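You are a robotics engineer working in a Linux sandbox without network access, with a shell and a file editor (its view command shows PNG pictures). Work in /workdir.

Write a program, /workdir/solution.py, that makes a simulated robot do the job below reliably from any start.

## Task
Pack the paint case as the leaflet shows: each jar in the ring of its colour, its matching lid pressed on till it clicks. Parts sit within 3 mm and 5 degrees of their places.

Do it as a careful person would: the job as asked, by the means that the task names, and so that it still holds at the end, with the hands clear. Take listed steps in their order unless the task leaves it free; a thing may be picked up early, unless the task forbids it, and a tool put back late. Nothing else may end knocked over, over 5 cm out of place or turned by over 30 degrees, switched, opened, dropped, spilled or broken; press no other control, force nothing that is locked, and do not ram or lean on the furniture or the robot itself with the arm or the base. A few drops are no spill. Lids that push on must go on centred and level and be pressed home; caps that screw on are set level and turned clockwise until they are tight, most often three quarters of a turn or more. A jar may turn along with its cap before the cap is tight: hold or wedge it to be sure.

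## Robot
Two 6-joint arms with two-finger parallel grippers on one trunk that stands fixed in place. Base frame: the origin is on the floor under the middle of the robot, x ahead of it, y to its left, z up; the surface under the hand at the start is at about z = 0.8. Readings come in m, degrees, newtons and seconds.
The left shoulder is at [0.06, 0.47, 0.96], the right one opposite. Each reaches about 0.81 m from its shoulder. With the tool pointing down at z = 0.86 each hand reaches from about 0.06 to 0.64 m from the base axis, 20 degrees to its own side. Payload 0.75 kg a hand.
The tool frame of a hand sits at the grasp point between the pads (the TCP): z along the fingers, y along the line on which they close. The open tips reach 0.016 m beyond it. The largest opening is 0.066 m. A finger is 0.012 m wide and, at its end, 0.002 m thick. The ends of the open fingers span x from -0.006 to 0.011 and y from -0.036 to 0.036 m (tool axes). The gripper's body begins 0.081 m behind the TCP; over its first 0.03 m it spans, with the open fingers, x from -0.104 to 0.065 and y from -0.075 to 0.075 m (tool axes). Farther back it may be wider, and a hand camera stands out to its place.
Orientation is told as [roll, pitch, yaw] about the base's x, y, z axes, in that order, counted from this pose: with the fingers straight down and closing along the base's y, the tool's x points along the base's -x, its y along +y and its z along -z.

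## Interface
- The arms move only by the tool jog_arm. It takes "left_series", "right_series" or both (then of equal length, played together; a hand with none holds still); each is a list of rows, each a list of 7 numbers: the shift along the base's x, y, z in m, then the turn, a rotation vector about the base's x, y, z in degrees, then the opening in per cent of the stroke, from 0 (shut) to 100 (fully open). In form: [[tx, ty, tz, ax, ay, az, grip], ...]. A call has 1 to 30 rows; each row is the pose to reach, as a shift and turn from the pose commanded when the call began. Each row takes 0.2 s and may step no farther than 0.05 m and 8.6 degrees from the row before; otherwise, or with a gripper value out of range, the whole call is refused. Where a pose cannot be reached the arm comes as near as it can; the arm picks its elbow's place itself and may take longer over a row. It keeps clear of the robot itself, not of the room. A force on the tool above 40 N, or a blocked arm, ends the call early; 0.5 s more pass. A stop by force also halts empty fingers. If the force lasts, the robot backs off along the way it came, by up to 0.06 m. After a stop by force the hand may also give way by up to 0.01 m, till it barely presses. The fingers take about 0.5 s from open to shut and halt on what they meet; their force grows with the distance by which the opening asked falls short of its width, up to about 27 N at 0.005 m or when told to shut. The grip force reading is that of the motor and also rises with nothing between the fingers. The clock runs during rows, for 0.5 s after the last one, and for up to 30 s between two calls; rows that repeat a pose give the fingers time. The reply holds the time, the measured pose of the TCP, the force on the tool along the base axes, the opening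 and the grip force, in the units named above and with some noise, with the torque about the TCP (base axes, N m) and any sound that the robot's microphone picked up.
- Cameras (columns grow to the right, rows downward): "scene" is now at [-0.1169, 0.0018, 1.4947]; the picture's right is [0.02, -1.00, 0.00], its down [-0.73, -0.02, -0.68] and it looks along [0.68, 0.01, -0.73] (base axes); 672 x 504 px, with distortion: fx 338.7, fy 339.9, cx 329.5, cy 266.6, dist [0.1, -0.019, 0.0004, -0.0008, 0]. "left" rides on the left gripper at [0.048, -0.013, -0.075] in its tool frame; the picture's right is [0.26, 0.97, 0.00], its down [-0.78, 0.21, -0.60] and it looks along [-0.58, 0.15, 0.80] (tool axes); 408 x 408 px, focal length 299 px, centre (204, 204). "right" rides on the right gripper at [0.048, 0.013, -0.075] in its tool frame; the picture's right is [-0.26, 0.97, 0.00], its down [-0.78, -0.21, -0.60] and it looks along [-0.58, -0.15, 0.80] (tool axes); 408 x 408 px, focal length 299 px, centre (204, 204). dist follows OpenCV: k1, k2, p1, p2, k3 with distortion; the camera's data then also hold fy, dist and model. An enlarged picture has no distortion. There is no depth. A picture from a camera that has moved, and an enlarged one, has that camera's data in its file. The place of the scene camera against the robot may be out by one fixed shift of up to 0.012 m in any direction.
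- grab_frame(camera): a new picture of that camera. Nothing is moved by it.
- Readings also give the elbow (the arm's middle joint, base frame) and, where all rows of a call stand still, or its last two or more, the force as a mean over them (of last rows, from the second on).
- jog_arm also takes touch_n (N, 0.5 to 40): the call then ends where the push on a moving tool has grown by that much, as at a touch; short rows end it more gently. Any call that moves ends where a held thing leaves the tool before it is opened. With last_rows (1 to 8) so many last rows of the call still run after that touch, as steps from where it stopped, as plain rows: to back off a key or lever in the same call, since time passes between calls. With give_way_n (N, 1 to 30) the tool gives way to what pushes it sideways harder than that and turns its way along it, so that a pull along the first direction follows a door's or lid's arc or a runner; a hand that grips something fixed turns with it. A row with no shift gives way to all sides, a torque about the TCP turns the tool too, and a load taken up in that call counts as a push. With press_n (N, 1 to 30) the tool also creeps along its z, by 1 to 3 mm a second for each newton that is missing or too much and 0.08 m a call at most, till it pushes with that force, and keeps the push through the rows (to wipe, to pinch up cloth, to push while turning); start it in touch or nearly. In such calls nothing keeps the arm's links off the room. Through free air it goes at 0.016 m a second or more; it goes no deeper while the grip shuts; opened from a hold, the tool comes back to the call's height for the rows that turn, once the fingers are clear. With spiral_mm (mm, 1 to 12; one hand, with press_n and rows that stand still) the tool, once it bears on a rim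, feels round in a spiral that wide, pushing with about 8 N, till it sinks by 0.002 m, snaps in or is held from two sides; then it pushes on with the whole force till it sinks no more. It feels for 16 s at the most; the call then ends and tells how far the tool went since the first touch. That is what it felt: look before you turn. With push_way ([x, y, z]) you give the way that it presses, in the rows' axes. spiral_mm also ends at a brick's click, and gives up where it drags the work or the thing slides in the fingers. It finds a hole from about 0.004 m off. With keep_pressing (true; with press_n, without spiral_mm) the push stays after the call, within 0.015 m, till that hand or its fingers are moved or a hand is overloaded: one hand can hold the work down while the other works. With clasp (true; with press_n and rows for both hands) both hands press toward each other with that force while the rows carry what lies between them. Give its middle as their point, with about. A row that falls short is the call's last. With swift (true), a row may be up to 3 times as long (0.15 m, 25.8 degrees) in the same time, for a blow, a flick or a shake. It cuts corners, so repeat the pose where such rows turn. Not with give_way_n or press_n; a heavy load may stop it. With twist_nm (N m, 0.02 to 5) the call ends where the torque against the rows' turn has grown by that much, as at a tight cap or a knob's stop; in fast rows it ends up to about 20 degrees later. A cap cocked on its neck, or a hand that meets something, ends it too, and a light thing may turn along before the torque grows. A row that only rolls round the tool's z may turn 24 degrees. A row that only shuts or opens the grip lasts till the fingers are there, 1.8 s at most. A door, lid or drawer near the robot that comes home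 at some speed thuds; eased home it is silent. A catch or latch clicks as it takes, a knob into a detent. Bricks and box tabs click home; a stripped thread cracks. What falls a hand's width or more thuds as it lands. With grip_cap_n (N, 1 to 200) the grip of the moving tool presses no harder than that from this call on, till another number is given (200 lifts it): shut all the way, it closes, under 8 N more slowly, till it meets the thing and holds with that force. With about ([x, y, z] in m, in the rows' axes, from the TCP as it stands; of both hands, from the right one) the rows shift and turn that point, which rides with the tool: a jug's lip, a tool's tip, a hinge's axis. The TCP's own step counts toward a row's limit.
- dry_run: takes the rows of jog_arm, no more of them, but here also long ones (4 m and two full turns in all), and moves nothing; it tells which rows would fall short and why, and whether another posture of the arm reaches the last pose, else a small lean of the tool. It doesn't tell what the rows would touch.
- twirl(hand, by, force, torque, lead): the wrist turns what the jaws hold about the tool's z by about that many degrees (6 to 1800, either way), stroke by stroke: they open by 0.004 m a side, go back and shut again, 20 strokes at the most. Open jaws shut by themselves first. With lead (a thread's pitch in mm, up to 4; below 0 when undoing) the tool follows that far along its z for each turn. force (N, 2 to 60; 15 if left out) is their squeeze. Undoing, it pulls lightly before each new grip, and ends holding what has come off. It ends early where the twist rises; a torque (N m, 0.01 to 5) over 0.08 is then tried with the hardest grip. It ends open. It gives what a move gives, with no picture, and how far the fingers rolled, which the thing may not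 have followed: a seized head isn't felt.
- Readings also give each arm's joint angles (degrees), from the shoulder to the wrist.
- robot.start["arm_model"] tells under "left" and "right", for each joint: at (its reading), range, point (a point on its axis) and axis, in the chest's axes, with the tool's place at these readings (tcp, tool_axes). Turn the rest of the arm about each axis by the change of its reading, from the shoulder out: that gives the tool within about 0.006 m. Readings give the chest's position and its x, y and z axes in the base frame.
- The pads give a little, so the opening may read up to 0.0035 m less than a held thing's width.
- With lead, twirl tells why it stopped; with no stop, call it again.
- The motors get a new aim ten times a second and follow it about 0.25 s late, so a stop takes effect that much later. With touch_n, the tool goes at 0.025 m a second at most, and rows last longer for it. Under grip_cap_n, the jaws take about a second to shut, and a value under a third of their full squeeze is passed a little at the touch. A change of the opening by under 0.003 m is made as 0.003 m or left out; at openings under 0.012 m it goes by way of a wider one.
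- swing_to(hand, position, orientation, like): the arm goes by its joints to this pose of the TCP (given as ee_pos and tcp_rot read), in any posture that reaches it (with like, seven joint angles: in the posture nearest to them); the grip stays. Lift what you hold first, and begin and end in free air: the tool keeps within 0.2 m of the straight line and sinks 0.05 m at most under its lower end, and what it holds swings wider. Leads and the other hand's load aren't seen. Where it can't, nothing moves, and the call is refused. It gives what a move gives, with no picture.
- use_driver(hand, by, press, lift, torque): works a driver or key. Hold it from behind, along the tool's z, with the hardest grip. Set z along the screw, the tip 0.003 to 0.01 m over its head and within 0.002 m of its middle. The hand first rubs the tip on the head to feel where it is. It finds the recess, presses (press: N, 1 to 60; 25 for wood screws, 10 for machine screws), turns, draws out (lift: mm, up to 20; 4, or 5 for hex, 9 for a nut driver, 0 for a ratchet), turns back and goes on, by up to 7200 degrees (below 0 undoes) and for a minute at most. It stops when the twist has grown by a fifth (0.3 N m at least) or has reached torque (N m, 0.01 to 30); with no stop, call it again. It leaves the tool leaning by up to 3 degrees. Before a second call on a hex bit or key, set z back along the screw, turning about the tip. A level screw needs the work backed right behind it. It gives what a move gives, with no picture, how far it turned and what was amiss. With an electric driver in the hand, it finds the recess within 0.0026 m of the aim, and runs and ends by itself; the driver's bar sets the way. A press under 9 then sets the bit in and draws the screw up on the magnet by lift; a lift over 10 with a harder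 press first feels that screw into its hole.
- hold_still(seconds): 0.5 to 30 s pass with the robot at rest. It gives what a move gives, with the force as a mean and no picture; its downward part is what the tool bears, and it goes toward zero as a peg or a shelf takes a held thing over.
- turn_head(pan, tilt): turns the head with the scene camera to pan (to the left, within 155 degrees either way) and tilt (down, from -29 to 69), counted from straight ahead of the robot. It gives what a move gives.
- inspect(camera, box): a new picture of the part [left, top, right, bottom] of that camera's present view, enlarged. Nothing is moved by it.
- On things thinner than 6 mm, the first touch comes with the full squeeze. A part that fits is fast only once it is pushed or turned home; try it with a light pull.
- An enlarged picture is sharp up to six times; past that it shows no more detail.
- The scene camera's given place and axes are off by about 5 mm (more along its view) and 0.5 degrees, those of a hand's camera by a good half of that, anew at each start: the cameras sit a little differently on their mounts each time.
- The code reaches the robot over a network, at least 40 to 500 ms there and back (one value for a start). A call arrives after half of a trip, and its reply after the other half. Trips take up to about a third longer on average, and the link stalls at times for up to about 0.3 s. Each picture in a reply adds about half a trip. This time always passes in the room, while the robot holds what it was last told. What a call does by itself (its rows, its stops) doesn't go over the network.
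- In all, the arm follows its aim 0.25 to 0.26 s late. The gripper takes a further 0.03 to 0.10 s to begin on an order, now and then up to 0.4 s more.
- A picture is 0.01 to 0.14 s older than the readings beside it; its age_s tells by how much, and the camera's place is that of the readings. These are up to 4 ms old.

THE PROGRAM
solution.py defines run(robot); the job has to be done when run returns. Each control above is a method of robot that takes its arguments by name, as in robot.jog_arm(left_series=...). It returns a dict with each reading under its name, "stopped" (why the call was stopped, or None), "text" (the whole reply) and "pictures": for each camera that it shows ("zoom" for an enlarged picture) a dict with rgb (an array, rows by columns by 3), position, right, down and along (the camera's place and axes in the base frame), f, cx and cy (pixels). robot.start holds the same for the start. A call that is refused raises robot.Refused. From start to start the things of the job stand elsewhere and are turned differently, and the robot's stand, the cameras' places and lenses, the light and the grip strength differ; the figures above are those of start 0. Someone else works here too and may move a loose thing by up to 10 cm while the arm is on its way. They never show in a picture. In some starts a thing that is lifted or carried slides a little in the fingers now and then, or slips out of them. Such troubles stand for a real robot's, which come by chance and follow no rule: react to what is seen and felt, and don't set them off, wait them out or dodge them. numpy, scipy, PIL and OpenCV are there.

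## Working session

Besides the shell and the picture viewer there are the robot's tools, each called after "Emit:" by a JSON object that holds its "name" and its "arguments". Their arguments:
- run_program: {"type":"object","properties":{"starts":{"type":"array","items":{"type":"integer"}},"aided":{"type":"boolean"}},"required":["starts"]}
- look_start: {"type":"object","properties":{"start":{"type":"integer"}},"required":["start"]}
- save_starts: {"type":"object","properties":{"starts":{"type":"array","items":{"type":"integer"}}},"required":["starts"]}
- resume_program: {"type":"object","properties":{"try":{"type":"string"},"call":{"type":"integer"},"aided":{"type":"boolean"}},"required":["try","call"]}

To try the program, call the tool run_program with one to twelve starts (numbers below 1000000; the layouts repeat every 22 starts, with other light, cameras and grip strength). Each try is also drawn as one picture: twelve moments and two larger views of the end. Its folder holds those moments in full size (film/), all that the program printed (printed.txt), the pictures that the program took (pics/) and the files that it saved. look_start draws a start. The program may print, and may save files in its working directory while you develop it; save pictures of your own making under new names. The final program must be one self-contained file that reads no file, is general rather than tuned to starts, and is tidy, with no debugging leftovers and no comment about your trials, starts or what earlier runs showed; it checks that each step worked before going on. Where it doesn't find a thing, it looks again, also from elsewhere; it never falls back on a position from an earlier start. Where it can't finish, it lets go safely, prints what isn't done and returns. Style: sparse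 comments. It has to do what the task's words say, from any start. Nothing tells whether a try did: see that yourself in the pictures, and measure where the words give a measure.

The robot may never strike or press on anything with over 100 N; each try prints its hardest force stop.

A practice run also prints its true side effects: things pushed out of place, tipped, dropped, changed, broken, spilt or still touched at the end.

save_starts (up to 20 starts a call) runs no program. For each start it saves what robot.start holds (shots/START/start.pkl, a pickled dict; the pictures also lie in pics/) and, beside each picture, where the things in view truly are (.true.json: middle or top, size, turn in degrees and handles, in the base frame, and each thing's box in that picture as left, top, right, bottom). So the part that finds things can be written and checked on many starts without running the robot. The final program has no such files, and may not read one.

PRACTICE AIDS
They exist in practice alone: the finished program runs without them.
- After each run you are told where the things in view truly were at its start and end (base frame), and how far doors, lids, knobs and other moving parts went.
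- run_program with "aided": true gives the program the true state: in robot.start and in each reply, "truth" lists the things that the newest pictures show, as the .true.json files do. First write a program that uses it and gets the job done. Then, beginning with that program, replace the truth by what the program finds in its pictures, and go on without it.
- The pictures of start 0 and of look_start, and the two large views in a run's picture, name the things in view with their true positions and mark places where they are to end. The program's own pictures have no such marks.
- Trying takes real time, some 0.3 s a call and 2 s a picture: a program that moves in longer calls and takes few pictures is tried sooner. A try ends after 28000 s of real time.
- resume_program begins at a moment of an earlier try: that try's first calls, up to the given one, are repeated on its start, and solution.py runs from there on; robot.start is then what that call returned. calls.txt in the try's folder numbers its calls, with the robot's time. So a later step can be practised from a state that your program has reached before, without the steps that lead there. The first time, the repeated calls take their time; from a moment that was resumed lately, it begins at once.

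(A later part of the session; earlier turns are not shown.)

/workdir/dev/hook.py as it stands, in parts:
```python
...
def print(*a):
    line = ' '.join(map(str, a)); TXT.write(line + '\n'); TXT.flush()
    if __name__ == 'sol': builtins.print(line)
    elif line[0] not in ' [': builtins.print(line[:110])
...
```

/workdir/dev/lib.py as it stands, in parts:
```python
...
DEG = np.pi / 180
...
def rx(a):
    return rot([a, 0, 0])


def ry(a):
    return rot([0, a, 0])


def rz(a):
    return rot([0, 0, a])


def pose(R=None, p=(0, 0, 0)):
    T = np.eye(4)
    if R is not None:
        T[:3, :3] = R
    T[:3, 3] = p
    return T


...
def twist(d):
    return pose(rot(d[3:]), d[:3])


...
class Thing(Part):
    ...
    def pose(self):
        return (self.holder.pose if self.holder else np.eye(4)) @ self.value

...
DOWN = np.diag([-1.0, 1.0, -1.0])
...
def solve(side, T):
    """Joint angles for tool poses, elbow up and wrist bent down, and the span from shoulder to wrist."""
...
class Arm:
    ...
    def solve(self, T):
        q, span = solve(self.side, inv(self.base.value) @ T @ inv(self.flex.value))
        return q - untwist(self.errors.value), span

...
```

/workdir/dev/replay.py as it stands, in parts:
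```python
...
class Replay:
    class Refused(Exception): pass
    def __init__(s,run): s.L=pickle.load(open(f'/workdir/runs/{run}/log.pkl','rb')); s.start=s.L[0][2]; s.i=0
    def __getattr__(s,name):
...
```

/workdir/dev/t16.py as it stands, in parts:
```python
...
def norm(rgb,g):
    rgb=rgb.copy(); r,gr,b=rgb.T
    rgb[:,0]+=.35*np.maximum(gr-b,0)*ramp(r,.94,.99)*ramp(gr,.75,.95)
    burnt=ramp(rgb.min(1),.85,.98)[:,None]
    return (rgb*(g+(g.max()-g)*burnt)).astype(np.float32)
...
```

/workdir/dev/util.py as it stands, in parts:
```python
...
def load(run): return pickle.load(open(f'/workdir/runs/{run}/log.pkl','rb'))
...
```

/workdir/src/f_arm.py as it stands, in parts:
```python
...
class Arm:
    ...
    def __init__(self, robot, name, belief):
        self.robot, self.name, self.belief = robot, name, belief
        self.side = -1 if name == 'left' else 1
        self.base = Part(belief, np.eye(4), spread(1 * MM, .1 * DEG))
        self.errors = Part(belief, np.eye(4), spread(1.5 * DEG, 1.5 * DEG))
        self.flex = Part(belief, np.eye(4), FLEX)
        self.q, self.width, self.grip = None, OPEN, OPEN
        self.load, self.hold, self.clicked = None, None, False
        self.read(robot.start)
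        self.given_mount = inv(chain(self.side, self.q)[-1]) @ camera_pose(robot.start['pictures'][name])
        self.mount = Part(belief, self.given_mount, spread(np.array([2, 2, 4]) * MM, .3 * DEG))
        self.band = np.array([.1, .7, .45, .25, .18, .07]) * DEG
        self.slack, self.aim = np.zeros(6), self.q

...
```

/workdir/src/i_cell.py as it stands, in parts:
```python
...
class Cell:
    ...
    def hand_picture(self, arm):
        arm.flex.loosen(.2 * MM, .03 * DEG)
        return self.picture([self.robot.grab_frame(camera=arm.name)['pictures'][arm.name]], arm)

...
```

```bash
cd /workdir && sed -n '/\[611\] fetch/,/\[1054\] fetch/p' runs/021_start4/log.txt | cut -c1-150 | grep -v -E "^   \[" | head -150
```

```text
[611] fetch yellow lid left cost 2.9 lean 40 pinch [0.  0.  9.5] tilt 1 stops 1 t=876 clock=965
  [618] grasp yellow lid [ 0.39  0.05 -0.17 -0.08 -0.19 -0.03] lean 40 z 0.8048
  [621] deliver yellow lid cost 0.9 stop 0 w 36.7 
  [628] ready yellow lid [ 0.75 -1.43 10.33 -0.26 -0.03  0.  ] lean 39
  [629] peck yellow lid 9 ok [ 0.16  0.06  7.02 -0.13 -0.18  0.  ]
  [630] press yellow lid F 3 above 4.7 drift [-0.89  0.91 -2.3   0.36  0.19 -0.13] read [-4.8, 4.3, 4.1] False 
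  [631] press yellow lid F 7 above 1.1 drift [-1.5   1.69 -5.9   0.85  0.07 -0.53] read [3.3, -4.0, 9.3] False 
  [632] press yellow lid F 11 above 1.0 drift [-1.24  1.98 -6.03  0.47  0.07 -0.52] read [6.4, -7.0, 18.4] False 
  [633] press yellow lid F 15 above 0.8 drift [-1.33  1.97 -6.21  0.64  0.   -0.39] read [11.1, -10.3, 21.6] False 
  [634] press yellow lid F 19 above 0.6 drift [-1.33  2.17 -6.41  0.59  0.06 -0.26] read [0.9, 0.1, 23.9] False 
  [635] press yellow lid F 23 above -16.5 drift [ -4.29   6.   -23.34   2.22   1.55  -0.17] read [4.6, -5.1, 21.4] False 
  [639] placed yellow lid [ 0.48  0.99 -0.21  0.95 -1.22  0.  ] true@639 [-1.02  0.72  1.5 ] tilt 0
  [647] press  F 3 above 7.4 drift [-0.15 -0.64 -0.27 -0.46 -0.02  0.26] read [-6.4, -4.7, 4.9] False 
  [648] press  F 7 above 6.0 drift [-0.35 -0.69 -1.72 -0.44 -0.03 -0.23] read [4.0, 2.6, 12.0] True 
  [652] pressed yellow lid [ 0.5   0.07 -0.04  0.33  0.01  0.  ] true@652 [-0.02  0.72 -0.5 ] tilt 0
[652] fetch white lid left cost 1.6 lean 32 pinch [0. 0. 8.] tilt 31 stops 1 t=943 clock=1036
  [660] grasp white lid [-3.04  0.43 -1.11  0.01  0.82 -0.04] lean 7 z 0.8062
  [663] deliver white lid cost 0.9 stop 0 w 36.2 
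  [671] ready white lid [ 0.3  -0.63 11.74  0.03 -0.08  0.  ] lean 30
  [672] peck white lid 9 ok [-0.18  0.4   5.53 -0.09 -0.04  0.  ]
  [673] press white lid F 3 above 1.6 drift [-0.58  1.51 -3.88  0.57  0.21 -0.05] read [-8.4, 4.0, 2.2] False 
  [674] press white lid F 7 above 0.4 drift [-0.41  1.19 -5.08  0.38  0.11  0.04] read [8.5, -6.7, 10.9] False 
  [675] press white lid F 11 above -0.1 drift [-0.25  1.17 -5.6   0.25 -0.05 -0.22] read [13.6, -10.8, 16.8] False 
  [676] press white lid F 15 above -0.4 drift [-0.64  1.27 -5.88  0.42 -0.16 -0.32] read [10.5, -8.1, 20.3] False 
  [677] press white lid F 19 above -1.0 drift [-0.34  1.58 -6.49  0.51 -0.11 -0.42] read [4.8, -6.8, 21.5] True 
  [681] placed white lid [-0.69  0.85 -0.43 -0.02  0.44  0.  ] true@681 [-0.61  0.88 -0.5 ] tilt 0
[690] fetch red lid left cost 5.7 lean 48 pinch [0.  0.  9.5] tilt 0 stops 25 t=1000 clock=1093
  [697] grasp red lid [-0.13 -0.54  0.75 -0.09  0.36  0.15] lean 48 z 0.8050
  [700] deliver red lid cost 2.0 stop 0 w 36.3 
  [707] ready red lid [ 0.36 -1.01 10.78 -0.06  0.15  0.  ] lean 47
  [708] peck red lid 9 STUCK [ 1.29 -0.4   8.41  0.18 -0.05  0.  ]
  [711] ready red lid [-0.06  0.7  12.83  0.22  0.35  0.  ] lean 47
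  [712] peck red lid 9 STUCK [-0.1   0.57  8.16  0.28 -0.39  0.  ]
  [717] ready red lid [ 0.52 -1.25 16.7   0.34 -0.26  0.  ] lean 47
  [719] peck red lid 9 STUCK [-0.39  0.55  8.63  0.1  -0.31  0.  ]
  [722] ready red lid [-1.1  -0.43  9.29 -0.21  0.29  0.  ] lean 46
  [723] peck red lid 9 STUCK [ 0.3   0.66  8.56  0.27 -0.1   0.  ]
  [728] ready red lid [-1.46 -0.9  11.73 -0.14  0.23  0.  ] lean 46
  [729] peck red lid 9 STUCK [ 0.22  0.2  12.21  0.42 -0.36  0.  ]
  [732] ready red lid [-1.55 -0.36  9.06  0.17  0.06  0.  ] lean 46
  [733] peck red lid 9 STUCK [-0.9  -0.53  8.67  0.4  -0.01  0.  ]
  [738] ready red lid [ 0.79 -2.75 12.68  0.05 -0.22  0.  ] lean 46
  [739] peck red lid 9 STUCK [ 1.78 -0.44  8.77  0.22 -0.34  0.  ]
  [742] ready red lid [-1.51 -0.68  9.33  0.24  0.28  0.  ] lean 46
  [743] peck red lid 9 STUCK [-1.19 -1.17  8.8  -0.04  0.18  0.  ]
  [748] ready red lid [-0.25 -1.25 14.35 -0.22 -0.1   0.  ] lean 45
  [749] peck red lid 9 STUCK [ 0.4   0.19  8.26  0.65 -0.32  0.  ]
  [752] ready red lid [-1.1  -1.92 15.48  0.11  0.25  0.  ] lean 45
  [753] peck red lid 9 STUCK [ 0.12 -1.29  8.65 -0.05 -0.12  0.  ]
  [758] ready red lid [-1.45 -0.56 10.21 -0.07  0.14  0.  ] lean 45
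  [759] peck red lid 9 STUCK [-1.32 -0.35  8.54  0.17 -0.06  0.  ]
  [762] ready red lid [ 2.13  1.13 21.97  0.54 -0.43  0.  ] lean 46
  [764] peck red lid 9 STUCK [ 0.66 -0.6   8.53  0.46 -0.24  0.  ]
the red lid does not go in
  [766] deliver red lid cost 1.9 stop 0 w 36.2 
  [773] ready red lid [-0.77  0.03 12.5   0.15 -0.03  0.  ] lean 45
  [774] peck red lid 9 STUCK [ 0.94  0.53  9.59 -0.   -0.29  0.  ]
  [777] ready red lid [-0.11 -1.36  8.37  0.02  0.35  0.  ] lean 45
  [778] peck red lid 9 STUCK [ 0.04  0.91 11.21  0.11 -0.1   0.  ]
  [783] ready red lid [-0.68  0.46 19.11 -0.02 -0.35  0.  ] lean 45
  [785] peck red lid 9 STUCK [ 0.01 -0.86  8.54  0.03 -0.2   0.  ]
  [788] ready red lid [ 0.58  0.39 13.95  0.15 -0.13  0.  ] lean 45
  [789] peck red lid 9 STUCK [ 1.31  0.65  8.2   0.52 -0.62  0.  ]
  [794] ready red lid [-2.1  -0.12 12.98 -0.09  0.4   0.  ] lean 44
  [795] peck red lid 9 STUCK [-0.76  0.22  8.91  0.11 -0.21  0.  ]
  [798] ready red lid [-0.79 -0.49 12.25 -0.19 -0.07  0.  ] lean 44
  [799] peck red lid 9 STUCK [-0.71  1.11  8.66  0.69 -0.16  0.  ]
  [804] ready red lid [ 0.3  -1.56 12.11  0.09  0.07  0.  ] lean 44
  [805] peck red lid 9 STUCK [ 0.66 -0.58  8.02  0.32 -0.12  0.  ]
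  [808] ready red lid [-0.38 -1.14 10.38  0.07  0.29  0.  ] lean 44
  [809] peck red lid 9 STUCK [ 0.11 -0.59  7.91  0.09 -0.09  0.  ]
  [814] ready red lid [-1.65 -0.6   8.17 -0.46  0.09  0.  ] lean 43
  [815] peck red lid 9 ok [-0.34  0.55  6.31  0.54  0.1   0.  ]
  [816] press red lid F 3 above 1.6 drift [-2.09  3.11 -4.61  0.75  0.49 -0.05] read [-3.4, 4.8, 2.6] False 
  [817] press red lid F 7 above 0.5 drift [-1.39  2.02 -5.79  0.36  0.01 -0.05] read [4.6, -5.5, 10.0] False 
  [818] press red lid F 11 above -0.1 drift [-1.82  2.59 -6.31  0.62  0.49 -0.03] read [-10.0, 10.1, 12.4] False 
  [819] press red lid F 15 above -1.9 drift [-2.22  2.69 -8.12  0.78  0.61 -0.12] read [3.7, -3.6, 20.5] True 
  [823] placed red lid [-3.9  -2.96 -1.23 -1.43  1.22  0.  ] true@823 [-5.88 -4.09 -0.5 ] tilt 0
[823] fetch blue lid left cost 1.7 lean 24 pinch [0.  0.  9.5] tilt 1 stops 1 t=1223 clock=1301
  [830] grasp blue lid [ 0.93  0.1   1.51 -0.31 -0.25  0.11] lean 24 z 0.8057
  [833] deliver blue lid cost 0.5 stop 0 w 37.0 
  [840] ready blue lid [-0.17  0.47 10.15 -0.02  0.33  0.  ] lean 26
  [841] peck blue lid 9 ok [ 0.24 -0.83  5.42 -0.32 -0.16  0.  ]
  [842] press blue lid F 3 above 1.7 drift [-0.7   1.49 -3.7   0.31  0.25  0.09] read [1.6, -1.5, 2.4] False 
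  [843] press blue lid F 7 above 0.8 drift [ 0.06  1.58 -4.64 -0.14  0.34  0.2 ] read [11.5, -13.2, 12.1] False 
  [844] press blue lid F 11 above 0.6 drift [-0.21  1.98 -4.8   0.3   0.12 -0.07] read [-1.3, 1.4, 13.7] False 
  [845] press blue lid F 15 above -1.7 drift [-1.08  3.11 -7.11  0.65  0.63  0.25] read [-4.5, 5.3, 14.6] False 
  [846] press blue lid F 19 above -16.5 drift [ -3.7    6.28 -21.84   1.61   1.52   0.19] read [11.1, -10.8, 19.8] False 
  [850] placed blue lid [-1.7  -1.68  0.59 -0.41 -0.11  0.  ] 
  [858] press  F 3 above 6.8 drift [-0.55 -0.83 -0.17 -0.35  0.21 -0.16] read [-7.5, -7.9, 6.1] False 
  [859] press  F 7 above 6.2 drift [-0.49 -0.81 -0.69 -0.14  0.14 -0.1 ] read [9.1, 9.7, 15.0] False 
  [860] press  F 11 above 5.7 drift [-1.11 -1.2  -1.19 -0.08  0.2  -0.16] read [9.3, 8.9, 18.6] False 
  [861] press  F 15 above 4.9 drift [-0.94 -2.43 -2.04 -0.03  0.54 -0.25] read [3.1, 1.8, 18.8] True 
  [865] pressed blue lid [-0.62 -0.55 -0.59 -0.35  0.22  0.  ] 
[865] fetch green lid left cost 0.9 lean 16 pinch [0. 0. 8.] tilt 1 stops 1 t=1285 clock=1369
  [873] grasp green lid [-0.47 -0.74  1.27 -0.12  0.03  0.16] lean 16 z 0.8049
  [876] deliver green lid cost 0.3 stop 0 w 37.0 
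  [883] ready green lid [ 0.55  0.75 12.18 -0.09  0.11  0.  ] lean 15
  [884] peck green lid 9 ok [-0.1  -0.09  4.34 -0.28 -0.12  0.  ]
  [885] press green lid F 3 above 1.9 drift [-0.81  0.89 -2.41 -0.01  0.14  0.06] read [3.7, -2.7, 4.3] False 
  [886] press green lid F 7 above 1.0 drift [-0.92  1.09 -3.32 -0.01  0.14  0.06] read [10.0, -9.9, 10.8] False 
  [887] press green lid F 11 above 0.7 drift [-0.73  1.09 -3.63 -0.16  0.27  0.21] read [3.8, -4.0, 15.0] False 
  [888] press green lid F 15 above -1.1 drift [-0.54  0.68 -5.42 -0.03  0.28  0.23] read [-1.5, 1.4, 15.4] True 
  [892] placed green lid [ 0.64 -0.03 -1.41 -0.46  0.58  0.  ] 
[892] fetch black lid left cost 2.8 lean 40 pinch [0.  0.  9.5] tilt 2 stops 1 t=1326 clock=1415
  [899] grasp black lid [ 0.86 -1.14  0.32 -0.03  0.03 -0.15] lean 40 z 0.8045
  [902] deliver black lid cost 0.9 stop 0 w 37.0 
  [909] ready black lid [ 0.22 -0.54 12.01 -0.28  0.21  0.  ] lean 38
  [910] peck black lid 9 ok [ 1.6   0.62  5.47  0.15 -0.46  0.  ]
  [911] press black lid F 3 above 2.3 drift [-0.53  0.48 -3.11 -0.07  0.24  0.2 ] read [6.2, -9.0, 5.5] False 
  [912] press black lid F 7 above -0.6 drift [-1.56  1.77 -6.05 -0.11  0.62  0.14] read [0.4, -0.3, 8.0] False 
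  [913] press black lid F 11 above -1.5 drift [-1.23  1.89 -6.94  0.22  0.68  0.18] read [-6.0, 6.3, 14.4] False 
  [914] press black lid F 15 above -7.6 drift [ -2.03   2.96 -13.01   0.93   0.74   0.19] read [4.2, -4.5, 15.3] False 
  [918] placed black lid [ -5.56  -3.47 -17.04   0.08   0.73   0.  ] 
[918] fetch black lid right cost 1.8 lean 16 pinch [0.  0.  9.5] tilt 1 stops 1 t=1369 clock=1457
the black lid has to be taken in another way
[923] fetch black lid right cost 3.2 lean 8 pinch [0.  0.  9.5] tilt 14 stops 1 t=1379 clock=1474
  [930] grasp black lid [-0.56  0.55  0.94 -0.07  0.21  0.44] lean 6 z 0.8321
  [933] deliver black lid cost 0.5 stop 0 w 34.9 
  [941] ready black lid [ 1.05  0.91 15.07  0.13  0.39  0.  ] lean 6
  [942] peck black lid 9 STUCK [-2.72  1.19 12.54  1.03  0.38  0.  ]
  [945] ready black lid [ 1.23 -0.37 13.21  0.06 -0.19  0.  ] lean 6
  [946] peck black lid 9 STUCK [ 0.19  0.91 13.19  0.46  0.47  0.  ]
the black lid is not to be seen
  [960] deliver black lid cost 0.5 stop 0 w 34.7 
the black lid is not to be seen
  [973] deliver black lid cost 0.5 stop 0 w 34.7 
  [980] ready black lid [-0.01 -0.31 11.99  0.23 -0.14  0.  ] lean 9
  [981] peck black lid 9 STUCK [-2.42  0.4  10.49  0.6   0.49  0.  ]
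  [984] ready black lid [-1.55 -0.21 14.86  0.32  0.37  0.  ] lean 9
  [985] peck black lid 9 STUCK [-2.26  0.17 14.39  0.89  0.6   0.  ]
the black lid is not to be seen
  [999] deliver black lid cost 1000.5 stop 0 w 34.7 
the black lid is caught on the way down
  [1008] deliver black lid cost 0.6 stop 0 w 34.7 
  [1015] ready black lid [-12.64  -9.09  17.11   0.46   0.84   0.  ] lean 11
  [1017] peck black lid 9 STUCK [-13.24  -7.72  16.43   0.64   1.05   0.  ]
  [1020] ready black lid [-9.89 -4.8  16.08  0.6   0.67  0.  ] lean 11
  [1022] peck black lid 9 STUCK [-12.14  -5.7   11.35   0.35   0.52   0.  ]
  [1027] ready black lid [17.05 11.06  2.02  2.52 -0.61  0.  ] lean 33
  [1028] peck black lid 9 ok [16.39 11.89  3.03 -0.19 -0.79  0.  ]
  [1029] press black lid F 3 above 2.1 drift [ 0.19  0.19 -0.91 -0.08  0.16  0.09] read [-17.6, -2.1, 15.3] False 
  [1030] press black lid F 7 above -0.1 drift [ 0.19  1.54 -3.18  0.34  0.46  0.15] read [-7.5, 7.8, 19.0] False 
  [1031] press black lid F 11 above -11.1 drift [ -1.06   2.42 -14.22   0.75   1.25   0.22] read [5.8, 21.2, 18.7] False 
the case is not where it was
[1054] fetch black lid right cost 10.3 lean 0 pinch [0.  0.  9.5] tilt 1 stops 31 t=1662 clock=1669
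```

```bash
cd /workdir && cat > dev/fr.py <<'E'
import sys,pickle
from lib import *
np.set_printoptions(precision=2,suppress=True,linewidth=170)
def series(run,name):
    L=pickle.load(open(f'../runs/{run}/log.pkl','rb')); side=-1 if name=='left' else 1
    def rd(r):
        a,b,c=np.array(r[name+'_tcp_rot'])*DEG; return pose(rz(c)@ry(b)@rx(a)@DOWN,r[name+'_ee_pos'])
    C=rd(L[0][2]); out=[]
    for n,(f,k,r) in enumerate(L):
        if f=='jog_arm' and name+'_series' in k:
            rows=np.array(k[name+'_series'])
            Ts=[pose(twist(np.r_[0,0,0,w[3:6]*DEG])[:3,:3]@C[:3,:3],C[:3,3]+w[:3]) for w in rows]
            qs=solve(side,np.array([C]+Ts))[0]; C=Ts[-1]; M=rd(r)
            out.append((n,qs,solve(side,M)[0],M,bool(r['stopped']),r[name+'_width']))
            if r['stopped']: C=M
    return out
if __name__=='__main__':
  for run in sys.argv[1:]:
    for name in ('left','right'):
        S=series(run,name); res=[]
        for j in range(6):
            d=[]
            for a,b,c in zip(S,S[1:],S[2:]):
                if a[4] or b[4] or c[4] or min(b[3][2,3],c[3][2,3])<.875: continue
                if np.linalg.norm(b[3][:3,3]-c[3][:3,3])>.06: continue
                def last(s,p):
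                    q=s[1][:,j]; mv=s[2][j]-p[2][j]
                    return np.sign(q[-1]-q[max(len(q)-4,0)]), abs(q[-1]-q[max(len(q)-4,0)])
                (s1,m1),(s2,m2)=last(b,a),last(c,b)
                if s1*s2<0 and abs(c[2][j]-b[2][j])>.15*DEG and np.sign(c[2][j]-b[2][j])==s2 and np.sign(b[2][j]-a[2][j])==s1:
                    d.append(s2*((c[1][-1,j]-c[2][j])-(b[1][-1,j]-b[2][j]))/2/DEG)
            res.append(f'{np.median(d):5.2f}±{(np.percentile(d,75)-np.percentile(d,25))/1.35:4.2f}({len(d):2d})' if len(d)>2 else '      -       ')
        print(run,name[0],*res)
E
cd dev && python3 fr.py $(ls ../runs | grep -E "^(018|019|021)")
```

```text
018_start8 l       -              -        -0.02±0.10( 3)       -              -              -       
018_start8 r -0.02±0.08( 3)  0.79±0.11( 4)       -         0.10±0.10(16)       -         0.06±0.11(12)
018_start9 l       -              -         0.15±0.22( 3)       -         0.23±0.09( 3) -0.13±0.15( 3)
018_start9 r  0.04±0.04( 6)  0.57±0.23( 5)       -         0.17±0.14(13)       -         0.05±0.06( 7)
019_start0 l       -              -              -              -              -              -       
019_start0 r  0.04±0.04(11)  0.84±0.13( 6)  0.34±0.20(15)  0.21±0.15(19)  0.02±0.15( 7)  0.00±0.10(19)
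019_start1 l       -         1.02±0.11( 3) -0.04±0.11( 6)  0.03±0.10( 4)       -         0.09±0.19( 4)
019_start1 r  0.06±0.07(17)  0.89±0.19(12)  0.25±0.24(27)  0.10±0.11(54)  0.09±0.18(21)  0.01±0.13(24)
019_start4 l       -              -              -              -              -              -       
019_start4 r       -              -              -              -              -              -       
019_start7 l       -              -         0.25±0.23( 6)  0.08±0.09( 6)       -         0.00±0.08( 6)
019_start7 r  0.05±0.03( 6)  0.67±0.10( 8)  0.22±0.20(11)  0.10±0.10(17)  0.21±0.20( 4) -0.03±0.10( 8)
021_start2 l       -              -        -0.10±0.04( 5)       -              -              -       
021_start2 r  0.08±0.07(10)  0.74±0.32( 6)  0.38±0.08( 8)  0.15±0.08(14)  0.14±0.20( 5)  0.04±0.25(13)
021_start4 l  0.01±0.06( 5)       -         0.14±0.34(17) -0.06±0.14(14) -0.15±0.28(11)  0.03±0.21(13)
021_start4 r  0.10±0.08(26)  0.85±0.21(19)  0.36±0.19(51)  0.07±0.12(60)  0.12±0.18(42)  0.04±0.14(34)
```

```bash
cd /workdir && sed -n '/\[57\] fetch/,/\[107\] fetch/p;/\[160\] fetch/,/\[252\] fetch/p' runs/021_start2/log.txt | cut -c1-150 | grep -v "case share"; ls runs/021_start2 | head -80 | tr '\n' ' '
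```

```text
[57] fetch dark divider right cost 0.1 lean 0 pinch [-33.   0.  28.] tilt 1 stops 1 t=135 clock=122
  [64] grasp dark divider [-0.37  0.96  0.42  0.22  0.25 -0.08] lean 0 z 0.8071
  [67] deliver dark divider cost 0.0 stop 0 w 4.8 
  [75] ready dark divider [-0.48  0.59 43.68 -0.1  -0.39  0.12] lean 4
  [76] peck dark divider 40 ok [ 0.88 -0.2  36.74  0.   -0.09 -0.26]
  [78] peck dark divider 26 ok [-0.61 -0.2  23.12 -0.29  0.41 -0.33]
  [80] ends dark divider [-3.02 -5.21] [-0.15 -0.53 21.88 -0.9   0.4  -0.56]
  [81] peck dark divider 20 ok [-0.64  0.16 17.68 -0.09  0.22 -0.18]
  [83] ends dark divider [-2.51 -2.25] [-0.63  0.27 17.62  0.1   0.18 -0.12]
the dark divider is caught on the way down
  [86] deliver dark divider cost 0.1 stop 0 w 4.8 
  [93] ready dark divider [ 0.08  0.06 42.44  0.17 -0.07 -0.19] lean 1
  [94] peck dark divider 40 ok [ 0.24 -0.67 37.6   0.07  0.03 -0.19]
  [96] peck dark divider 26 ok [-0.54  0.26 22.29 -0.21  0.03  0.3 ]
  [98] ends dark divider [-3.65 -3.59] [ 0.17  0.19 22.38  0.01 -0.08  0.44]
  [99] peck dark divider 20 ok [ 0.53 -0.25 17.28  0.01  0.02  0.33]
  [101] ends dark divider [-2.69 -4.63] [ 0.66 -0.89 16.34 -0.8  -0.05  0.11]
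  [104] sunk dark divider [ 0.48 -0.15 -1.31  0.11  0.18  0.29] true@104 [-0.33  0.16  2.  ] tilt 2
  [107] placed dark divider [ 0.33  0.39 -0.96 -0.11 -0.08  0.33] true@107 [-0.33  0.16 -0.  ] tilt 0
[107] fetch muller right cost 0.0 lean 0 pinch [ 0.  0. 58.] tilt 1 stops 1 t=198 clock=181
[160] fetch cup right cost 3.4 lean 56 pinch [ 0.  0. 48.] tilt 97 stops 1 t=262 clock=248
the cup has to be taken in another way
[174] fetch cup right cost 4.2 lean 70 pinch [ 0.  0. 48.] tilt 107 stops 46 t=277 clock=259
  [181] grasp cup [ 0.02 -0.47  0.51  0.01  0.19  0.02] lean 34 z 0.8274
  [184] deliver cup cost 2.4 stop 0 w 42.6 
  [192] ready cup [ 0.79  0.77 43.77 -0.03 -0.15  0.  ] lean 64
  [193] peck cup 40 ok [-0.44 -0.19 35.26 -0.14  0.05  0.  ]
  [197] sunk cup [ 2.88  0.28  1.72  0.08 -0.4   0.  ] true@197 [3.71 0.91 3.5 ] tilt 172
  [201] sunk cup [-1.27 -0.07  1.38 -0.11  0.09  0.  ] true@201 [-0.21  0.15  3.5 ] tilt 172
  [205] sunk cup [-0.75  0.64  1.51  0.17  0.19  0.  ] true@205 [-0.21  0.15  3.5 ] tilt 172
  [208] placed cup [ -3.49  -1.38   2.82 -12.47  10.21   0.  ] true@208 [1.97 4.65 0.5 ] tilt 180
[208] fetch cup right cost 0.1 lean 8 pinch [ 0.  0. 48.] tilt 16 stops 1 t=327 clock=308
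  [216] grasp cup [ 0.31  0.05  1.28  0.08 -0.06 -0.18] lean 8 z 0.8040
  [219] deliver cup cost 0.0 stop 0 w 42.6 
  [226] ready cup [ 0.18 -1.79 42.87 -0.15 -0.04  0.  ] lean 5
  [227] peck cup 40 ok [ 0.34  0.05 35.3   0.04 -0.43  0.  ]
  [233] sunk cup [-1.09  0.75 -3.59 -0.02  0.45  0.  ] true@233 [-0.21  0.15  1.5 ] tilt 177
  [237] sunk cup [ 1.6  -1.93  0.05  0.34 -0.1   0.  ] true@237 [ 2.32 -2.41  5.5 ] tilt 177
  [243] sunk cup [ 0.15  2.77 -3.57  0.29  0.02  0.  ] true@243 [0.39 2.3  1.5 ] tilt 178
  [249] sunk cup [-0.83  0.51 -3.87  0.31  0.02  0.  ] true@249 [-0.21  0.15  1.5 ] tilt 178
  [252] placed cup [-1.2   0.76 -3.84 -1.43  1.76  0.  ] true@252 [0.77 0.34 0.5 ] tilt 180
[252] fetch soap right cost 0.0 lean 0 pinch [ 0.  0. 48.] tilt 2 stops 1 t=386 clock=369
calls.txt film film.png log.pkl log.txt pics printed.txt solution.py 
```

```bash
cd /workdir && cat > dev/mont.py <<'E'
import sys,pickle,cv2,numpy as np
run=sys.argv[1]; L=pickle.load(open(f'/workdir/runs/{run}/log.pkl','rb'))
ims=[]
for a in sys.argv[2:]:
    lo,hi=(map(int,a.split('-')) if '-' in a else (int(a),int(a)))
    for n in range(lo,hi+1):
        if L[n][0] in('grab_frame','inspect'):
            for k,p in L[n][2]['pictures'].items():
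                im=p['rgb'][...,::-1].copy(); im=cv2.resize(im,(int(408*im.shape[1]/im.shape[0]),408)); im=im[:, (im.shape[1]-408)//2:][:,:408].copy()
                cv2.putText(im,f'{n} {k}',(4,16),0,.55,(0,255,255),1); ims.append(im)
ims=ims[:12]; w=min(len(ims),4 if len(ims)>6 else 3)
while len(ims)%w: ims.append(ims[0]*0)
cv2.imwrite('/tmp/m.jpg',np.vstack([np.hstack(ims[i:i+w]) for i in range(0,len(ims),w)]),[1,90])
E
python3 dev/mont.py 021_start2 20-26 161-184 205-208; grep -n "search" runs/021_start2/log.txt | head; head -12 runs/021_start2/log.txt | cut -c1-150
```

```text
1:  search r cup [(0.64, 99, (207, -317)), (0.64, 99, (207, -317)), (0.34, 58, (214, -319))]
2:  search l white lid [(0.82, 26, (305, 440)), (0.82, 26, (305, 440)), (0.82, 24, (304, 441))]
11:  search r dark divider [(0.71, 1, (474, -359)), (0.7, 2, (478, -360)), (0.7, 1, (476, -360))]
  search r cup [(0.64, 99, (207, -317)), (0.64, 99, (207, -317)), (0.34, 58, (214, -319))]
  search l white lid [(0.82, 26, (305, 440)), (0.82, 26, (305, 440)), (0.82, 24, (304, 441))]
[27] fetch pale divider right cost 0.1 lean 0 pinch [-25.   0.  28.] tilt 0 stops 1 t=96 clock=79
  [35] grasp pale divider [-0.57  0.8  -0.43  0.22  0.15 -0.54] lean 0 z 0.8055
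  [38] deliver pale divider cost 0.0 stop 0 w 4.8 
  [45] ready pale divider [-0.84 -0.45 29.11 -0.03 -0.06  0.23] lean 0
  [46] peck pale divider 26 ok [-0.05  0.23 22.12  0.26  0.15 -0.08]
  [48] ends pale divider [-4.31 -4.  ] [ 0.27  0.06 21.85  0.17  0.14 -0.08]
  [52] sunk pale divider [ 0.54  0.28 -0.82  0.47  0.04  0.01] true@52 [ 0.74 -0.11  0.  ] tilt 0
  [55] placed pale divider [ 0.39  0.28 -0.61  0.4   0.04 -0.05] true@55 [ 0.74 -0.11 -0.  ] tilt 0
  search r dark divider [(0.71, 1, (474, -359)), (0.7, 2, (478, -360)), (0.7, 1, (476, -360))]
[57] fetch dark divider right cost 0.1 lean 0 pinch [-33.   0.  28.] tilt 1 stops 1 t=135 clock=122
```

View /tmp/m.jpg

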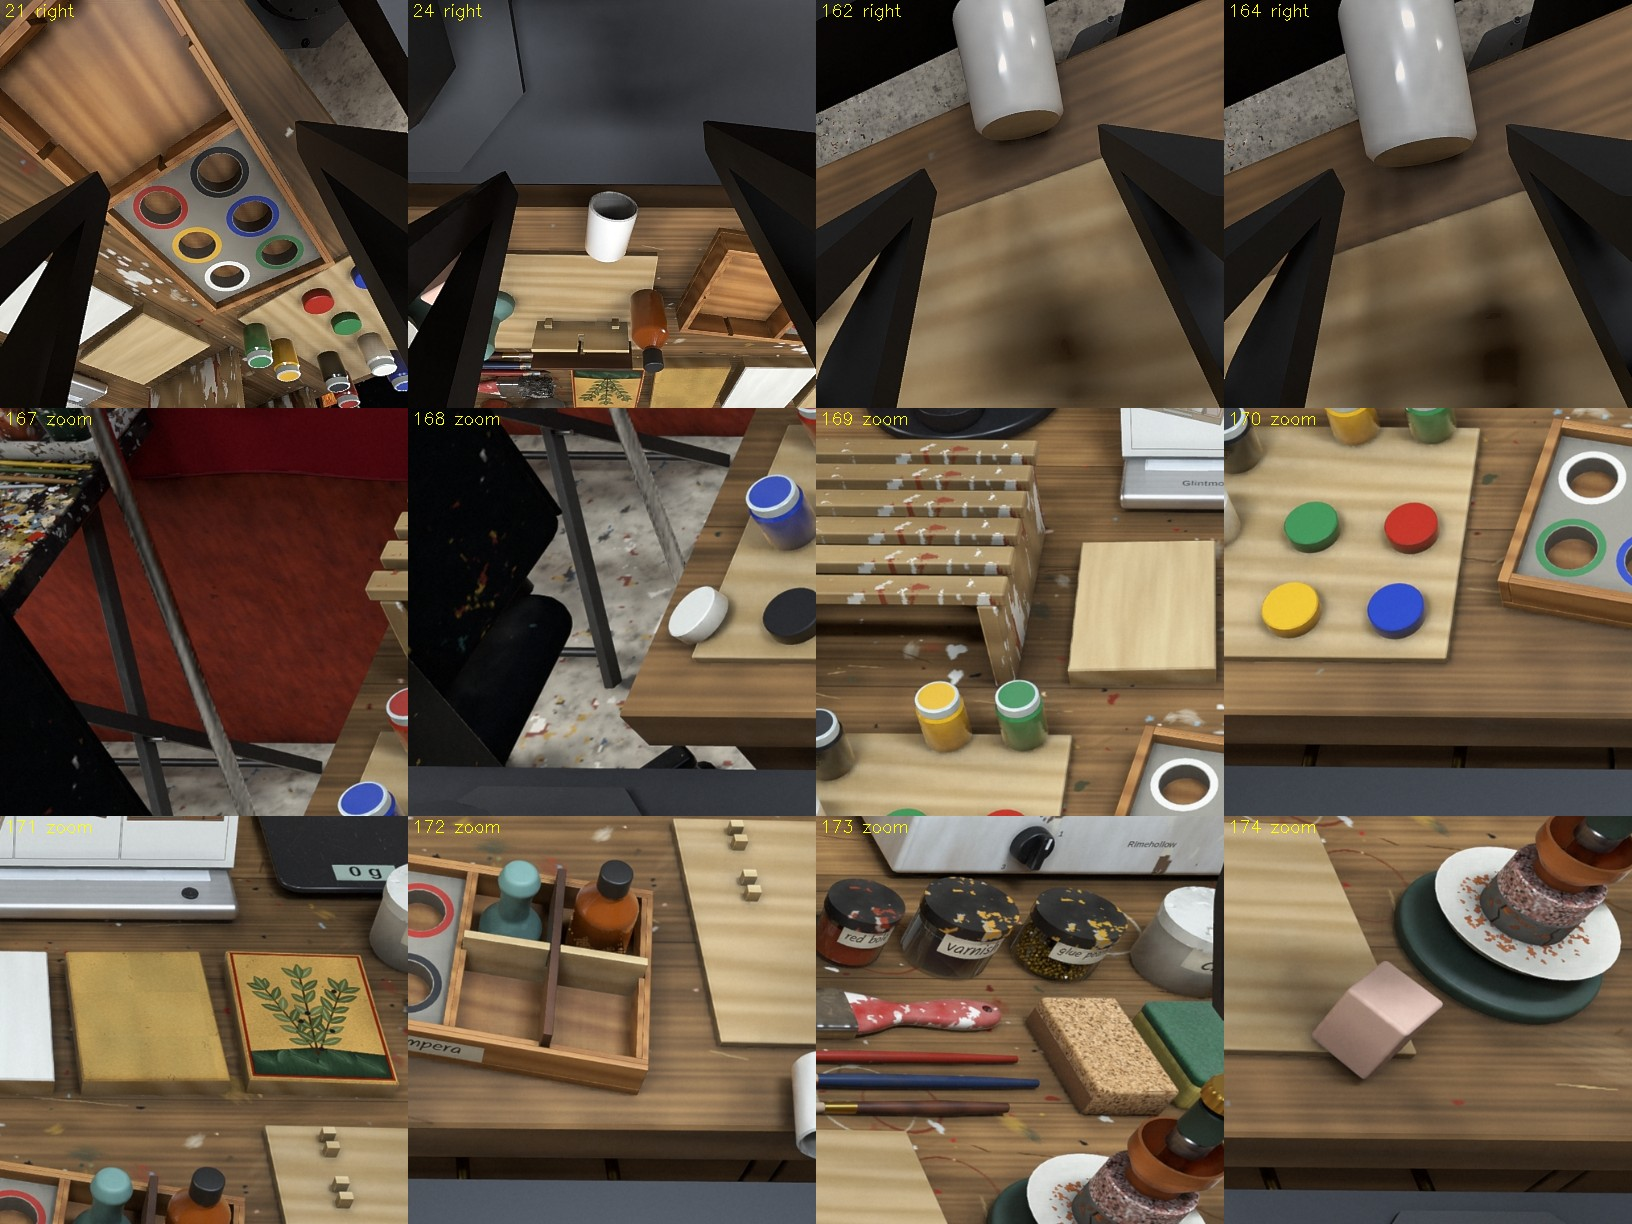

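```bash
cd /workdir && python3 dev/mont.py 021_start2 176-192 206-212; cat src/b_shapes.py
```

```text
# ---------------------------------------------------------------- colours and shapes

# hue (middle and half width, degrees), saturation and value ranges
PAINTS = {
    'red': (2, 11, .45, 1.2, .14, 1.2), 'yellow': (44, 8, .58, 1.2, .22, 1.2),
    'lemon': (50, 8, .36, 1.2, .30, 1.2), 'green': (132, 28, .32, 1.2, .10, 1.2), 'blue': (229, 18, .30, 1.2, .12, 1.2),
    'white': (0, 200, -1, .20, .37, 1.2), 'black': (0, 200, -1, .48, -1, .32),
    'neck': (0, 200, -1, .22, .26, 1.2), 'grey': (0, 200, -1, .24, .16, .80),
    'teal': (145, 45, .14, .62, .12, 1.2), 'pink': (14, 14, .12, .48, .18, 1.2),
    'amber': (22, 7, .65, 1.2, .15, 1.2), 'walnut': (17, 13, .16, .76, .07, .40),
    'birch': (38, 6, .30, .62, .22, 1.2), 'beech': (28, 7, .46, .88, .13, 1.2),
    'china': (0, 200, -1, .34, .22, 1.2), 'pine': (160, 40, .15, .70, .04, .30),
    'wood': (34, 13, .22, .70, .30, 1.2), 'any': (0, 200, -1, 2, -1, 2),
}
PAINT = {name: i for i, name in enumerate(PAINTS)}
PAINT_TABLE = np.array(list(PAINTS.values()), np.float32)
OUTSIDE = -1
GREY = np.array([.57, .56, .52])


def likeness(hsv, paint):
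    """How well colours fit a paint, from 0 to 1."""
    hue, width, s0, s1, v0, v1 = np.moveaxis(PAINT_TABLE[paint], -1, 0)
    h, s, v = np.moveaxis(hsv, -1, 0)
    off = np.abs((h - hue + 180) % 360 - 180)
    return (ramp(off, width + 5, width - 1) * ramp(s, s0 - .10, s0 + .02) * ramp(s, s1 + .10, s1 - .02)
            * ramp(v, v0 - .08, v0 + .02) * ramp(v, v1 + .10, v1 - .02))


class Shape:
    """A rigid shape, held as samples of its edges and its skin and as solids that hide things."""

    def __init__(self, pitch=2 * MM):
        self.pitch = pitch
        self.creases, self.patches, self.cones, self.blocks, self.hulls, self.turned = [], [], [], [], [], []

    def add_edge(self, P, along, n1, n2, d1, d2, paint1, paint2, weight):
        cols = [np.broadcast_to(v, P.shape) for v in (P, along, n1, n2, d1, d2)]
        self.creases.append(np.hstack(cols + [np.tile([PAINT[paint1], PAINT[paint2], weight], (len(P), 1))]))

    def add_skin(self, P, normal, paint, weight=1):
        self.patches.append(np.hstack([P, np.broadcast_to(normal, P.shape),
                                       np.tile([PAINT[paint], weight], (len(P), 1))]))

    def steps(self, length, pitch=None):
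        n = max(1, int(round(length / (pitch or self.pitch))))
        return ((np.arange(n) + .5) / n)[:, None]

    def line(self, a, b, n1, n2, paint1, paint2=None, weight=1, convex=True):
        a, b, n1, n2 = (np.array(v, float) for v in (a, b, n1, n2))
        a, b, side = a * MM, b * MM, -1 if convex else 1
        self.add_edge(a + (b - a) * self.steps(np.linalg.norm(b - a)), unit(b - a), n1, n2,
                      side * unit(n2 - n1 * (n1 @ n2)), side * unit(n1 - n2 * (n1 @ n2)),
                      paint1, paint2 or paint1, weight)
        return self

    def block(self, lo, hi, paint=None, edges=False, bevel=0.0):
        lo, hi, E = np.array(lo, float), np.array(hi, float), np.eye(3)
        self.blocks.append((lo * MM + bevel * MM, hi * MM - bevel * MM))
        for i, side in itertools.product(range(3), (0, 1)) if paint else ():
            j, k = (i + 1) % 3, (i + 2) % 3
            n, base = E[i] * (2 * side - 1), lo + E[i] * (hi - lo) * side
            U, V = np.meshgrid(*(self.steps((hi - lo)[m] * MM, 2.5 * self.pitch) for m in (j, k)))
            self.add_skin((base + (np.outer(U, E[j]) + np.outer(V, E[k])) * (hi - lo)) * MM, n, paint)
            for other in (0, 1) if edges else ():
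                n2 = E[j] * (2 * other - 1)
                a = base + E[j] * (hi - lo) * other - (n + n2) * bevel
                self.line(a + E[k] * 3 * bevel, a + E[k] * (hi - lo - 3 * bevel), n, n2, paint)
        return self

    def lathe(self, profile, at=(0, 0), solid=True):
        """Profile rows: radius, height, paint and weight of the face that follows, weight of the crease."""
        at = np.r_[at, 0] * MM
        pts = np.array([row[:2] for row in profile], float) * MM
        ways = unit(np.diff(pts, axis=0))
        for i, (r, z) in enumerate(pts[:-1]):
            paint, trust, crease = profile[i][2:]
            if r > 0 and i > 0:
                a = 2 * np.pi * self.steps(2 * np.pi * r)
                out = np.hstack([np.cos(a), np.sin(a), 0 * a])
                (r1, z1), (r2, z2) = ways[i - 1], ways[i]
                self.add_edge(at + out * r + UP * z, np.cross(UP, out), out * z1 - UP * r1, out * z2 - UP * r2,
                              -out * r1 - UP * z1, out * r2 + UP * z2, profile[i - 1][2], paint, crease)
            length = np.linalg.norm(pts[i + 1] - pts[i])
            rings = pts[i] + (pts[i + 1] - pts[i]) * self.steps(length, 2 * self.pitch)
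            for radius, height in rings if paint != 'any' else ():
                a = 2 * np.pi * self.steps(2 * np.pi * radius, 2 * self.pitch)
                out = np.hstack([np.cos(a), np.sin(a), 0 * a])
                self.add_skin(at + out * radius + UP * height, out * ways[i, 1] - UP * ways[i, 0], paint,
                              trust * length / len(rings) / (2 * self.pitch))
            if ways[i, 1] > .15 and solid:
                for radius, height in pts[i] + (pts[i + 1] - pts[i]) * self.steps(length):
                    self.cones.append([radius, height, ways[i, 1], -ways[i, 0], PAINT[paint], trust])
        if solid:
            rising = np.r_[True, np.diff(np.maximum.accumulate(pts[:, 1])) > 0]
            rising = rising | np.r_[rising[1:], False]
            self.turned = pts[rising][1:] + np.outer(np.arange(rising.sum() - 1), [0, 1e-7])
        return self

    def hull(self, corners):
        self.hulls.append(ConvexHull(np.array(corners) * MM).equations)
        return self

    def done(self):
        self.creases = np.vstack(self.creases)
        self.patches = np.random.default_rng(0).permutation(np.vstack(self.patches + [np.zeros((0, 8))]))
        self.cones = np.array(self.cones).reshape(-1, 6)
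        self.cloud = np.vstack([self.creases[:, :3], self.patches[:, :3]])
        self.lo, self.hi = self.cloud.min(0), self.cloud.max(0)
        self.middle, self.radius = (self.lo + self.hi) / 2, np.linalg.norm(self.hi - self.lo) / 2
        self.round = len(self.turned) > 0
        self.paints = np.unique(self.patches[:, 6]).astype(int)
        return self

    def edges(self, eye):
        """Rows of point, tangent, way inward, paint inside, paint outside, weight, step of the normal."""
        P, along, n1, n2, d1, d2 = np.split(self.creases[:, :18], 6, axis=1)
        p1, p2, weight = self.creases[:, 18:].T
        sight = unit(eye - P)
        c1, c2 = (n1 * sight).sum(1), (n2 * sight).sum(1)
        both = (c1 > 0) & (c2 > 0)
        first = np.where(both, c1 > c2, c1 > 0)[:, None]
        rows = np.column_stack([
            P, along, np.where(first, d1, d2), np.where(first[:, 0], p1, p2),
            np.where(both, np.where(first[:, 0], p2, p1), OUTSIDE), np.where(both, weight, 1),
            np.where(first, n1 - n2, n2 - n1) * both[:, None]])
        rows = rows[((c1 > 0) | (c2 > 0)) & (rows[:, 11] > 0)]
        r, z, nr, nz, paint, trust = self.cones.T
        cosine = (r - nz * (eye[2] - z) / nr) / (np.hypot(eye[0], eye[1]) + 1e-9)
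        for side in (1, -1):
            a = heading(eye) + side * np.arccos(np.clip(cosine, -1, 1))
            out = np.c_[np.cos(a), np.sin(a), 0 * a]
            rim = np.column_stack([out * r[:, None] + np.outer(z, UP), np.outer(nr, UP) - out * nz[:, None],
                                   -out * nr[:, None] - np.outer(nz, UP), paint, 0 * a + OUTSIDE, trust, 0 * out])
            rows = np.vstack([rows, rim[abs(cosine) < .98]])
        return rows

    def hides(self, X, eye, slack):
        """Whether the lines from the points X to the eye pass through the shape, grown by -slack."""
        ray = eye - X
        ray = np.where(abs(ray) < 1e-9, 1e-9, ray)

        def span(lo, hi):
            a, b = (lo + slack - X) / ray, (hi - slack - X) / ray
            return np.maximum(np.minimum(a, b).max(1), 0), np.minimum(np.maximum(a, b).min(1), 1)

        hidden = np.zeros(len(X), bool)
        for lo, hi in self.blocks:
            hidden |= np.less(*span(lo, hi))
        for planes in self.hulls:
            rate = ray @ planes[:, :3].T
            t = -(X @ planes[:, :3].T + planes[:, 3] + slack) / np.where(abs(rate) < 1e-12, 1e-12, rate)
            hidden |= np.where(rate < 0, t, 0).max(1).clip(0) < np.where(rate >= 0, t, 1).min(1)
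        if self.round:
            t0, t1 = span(self.lo, self.hi)
            near = np.flatnonzero(t0 < t1)
            t = t0[near, None] + (t1 - t0)[near, None] * np.linspace(0, 1, 24) ** 1.5
            Y = X[near, None] + ray[near, None] * t[..., None]
            limit = np.interp(Y[..., 2], self.turned[:, 1], self.turned[:, 0])
            hidden[near] |= (np.hypot(Y[..., 0], Y[..., 1]) < limit - slack).any(1)
        return hidden
```

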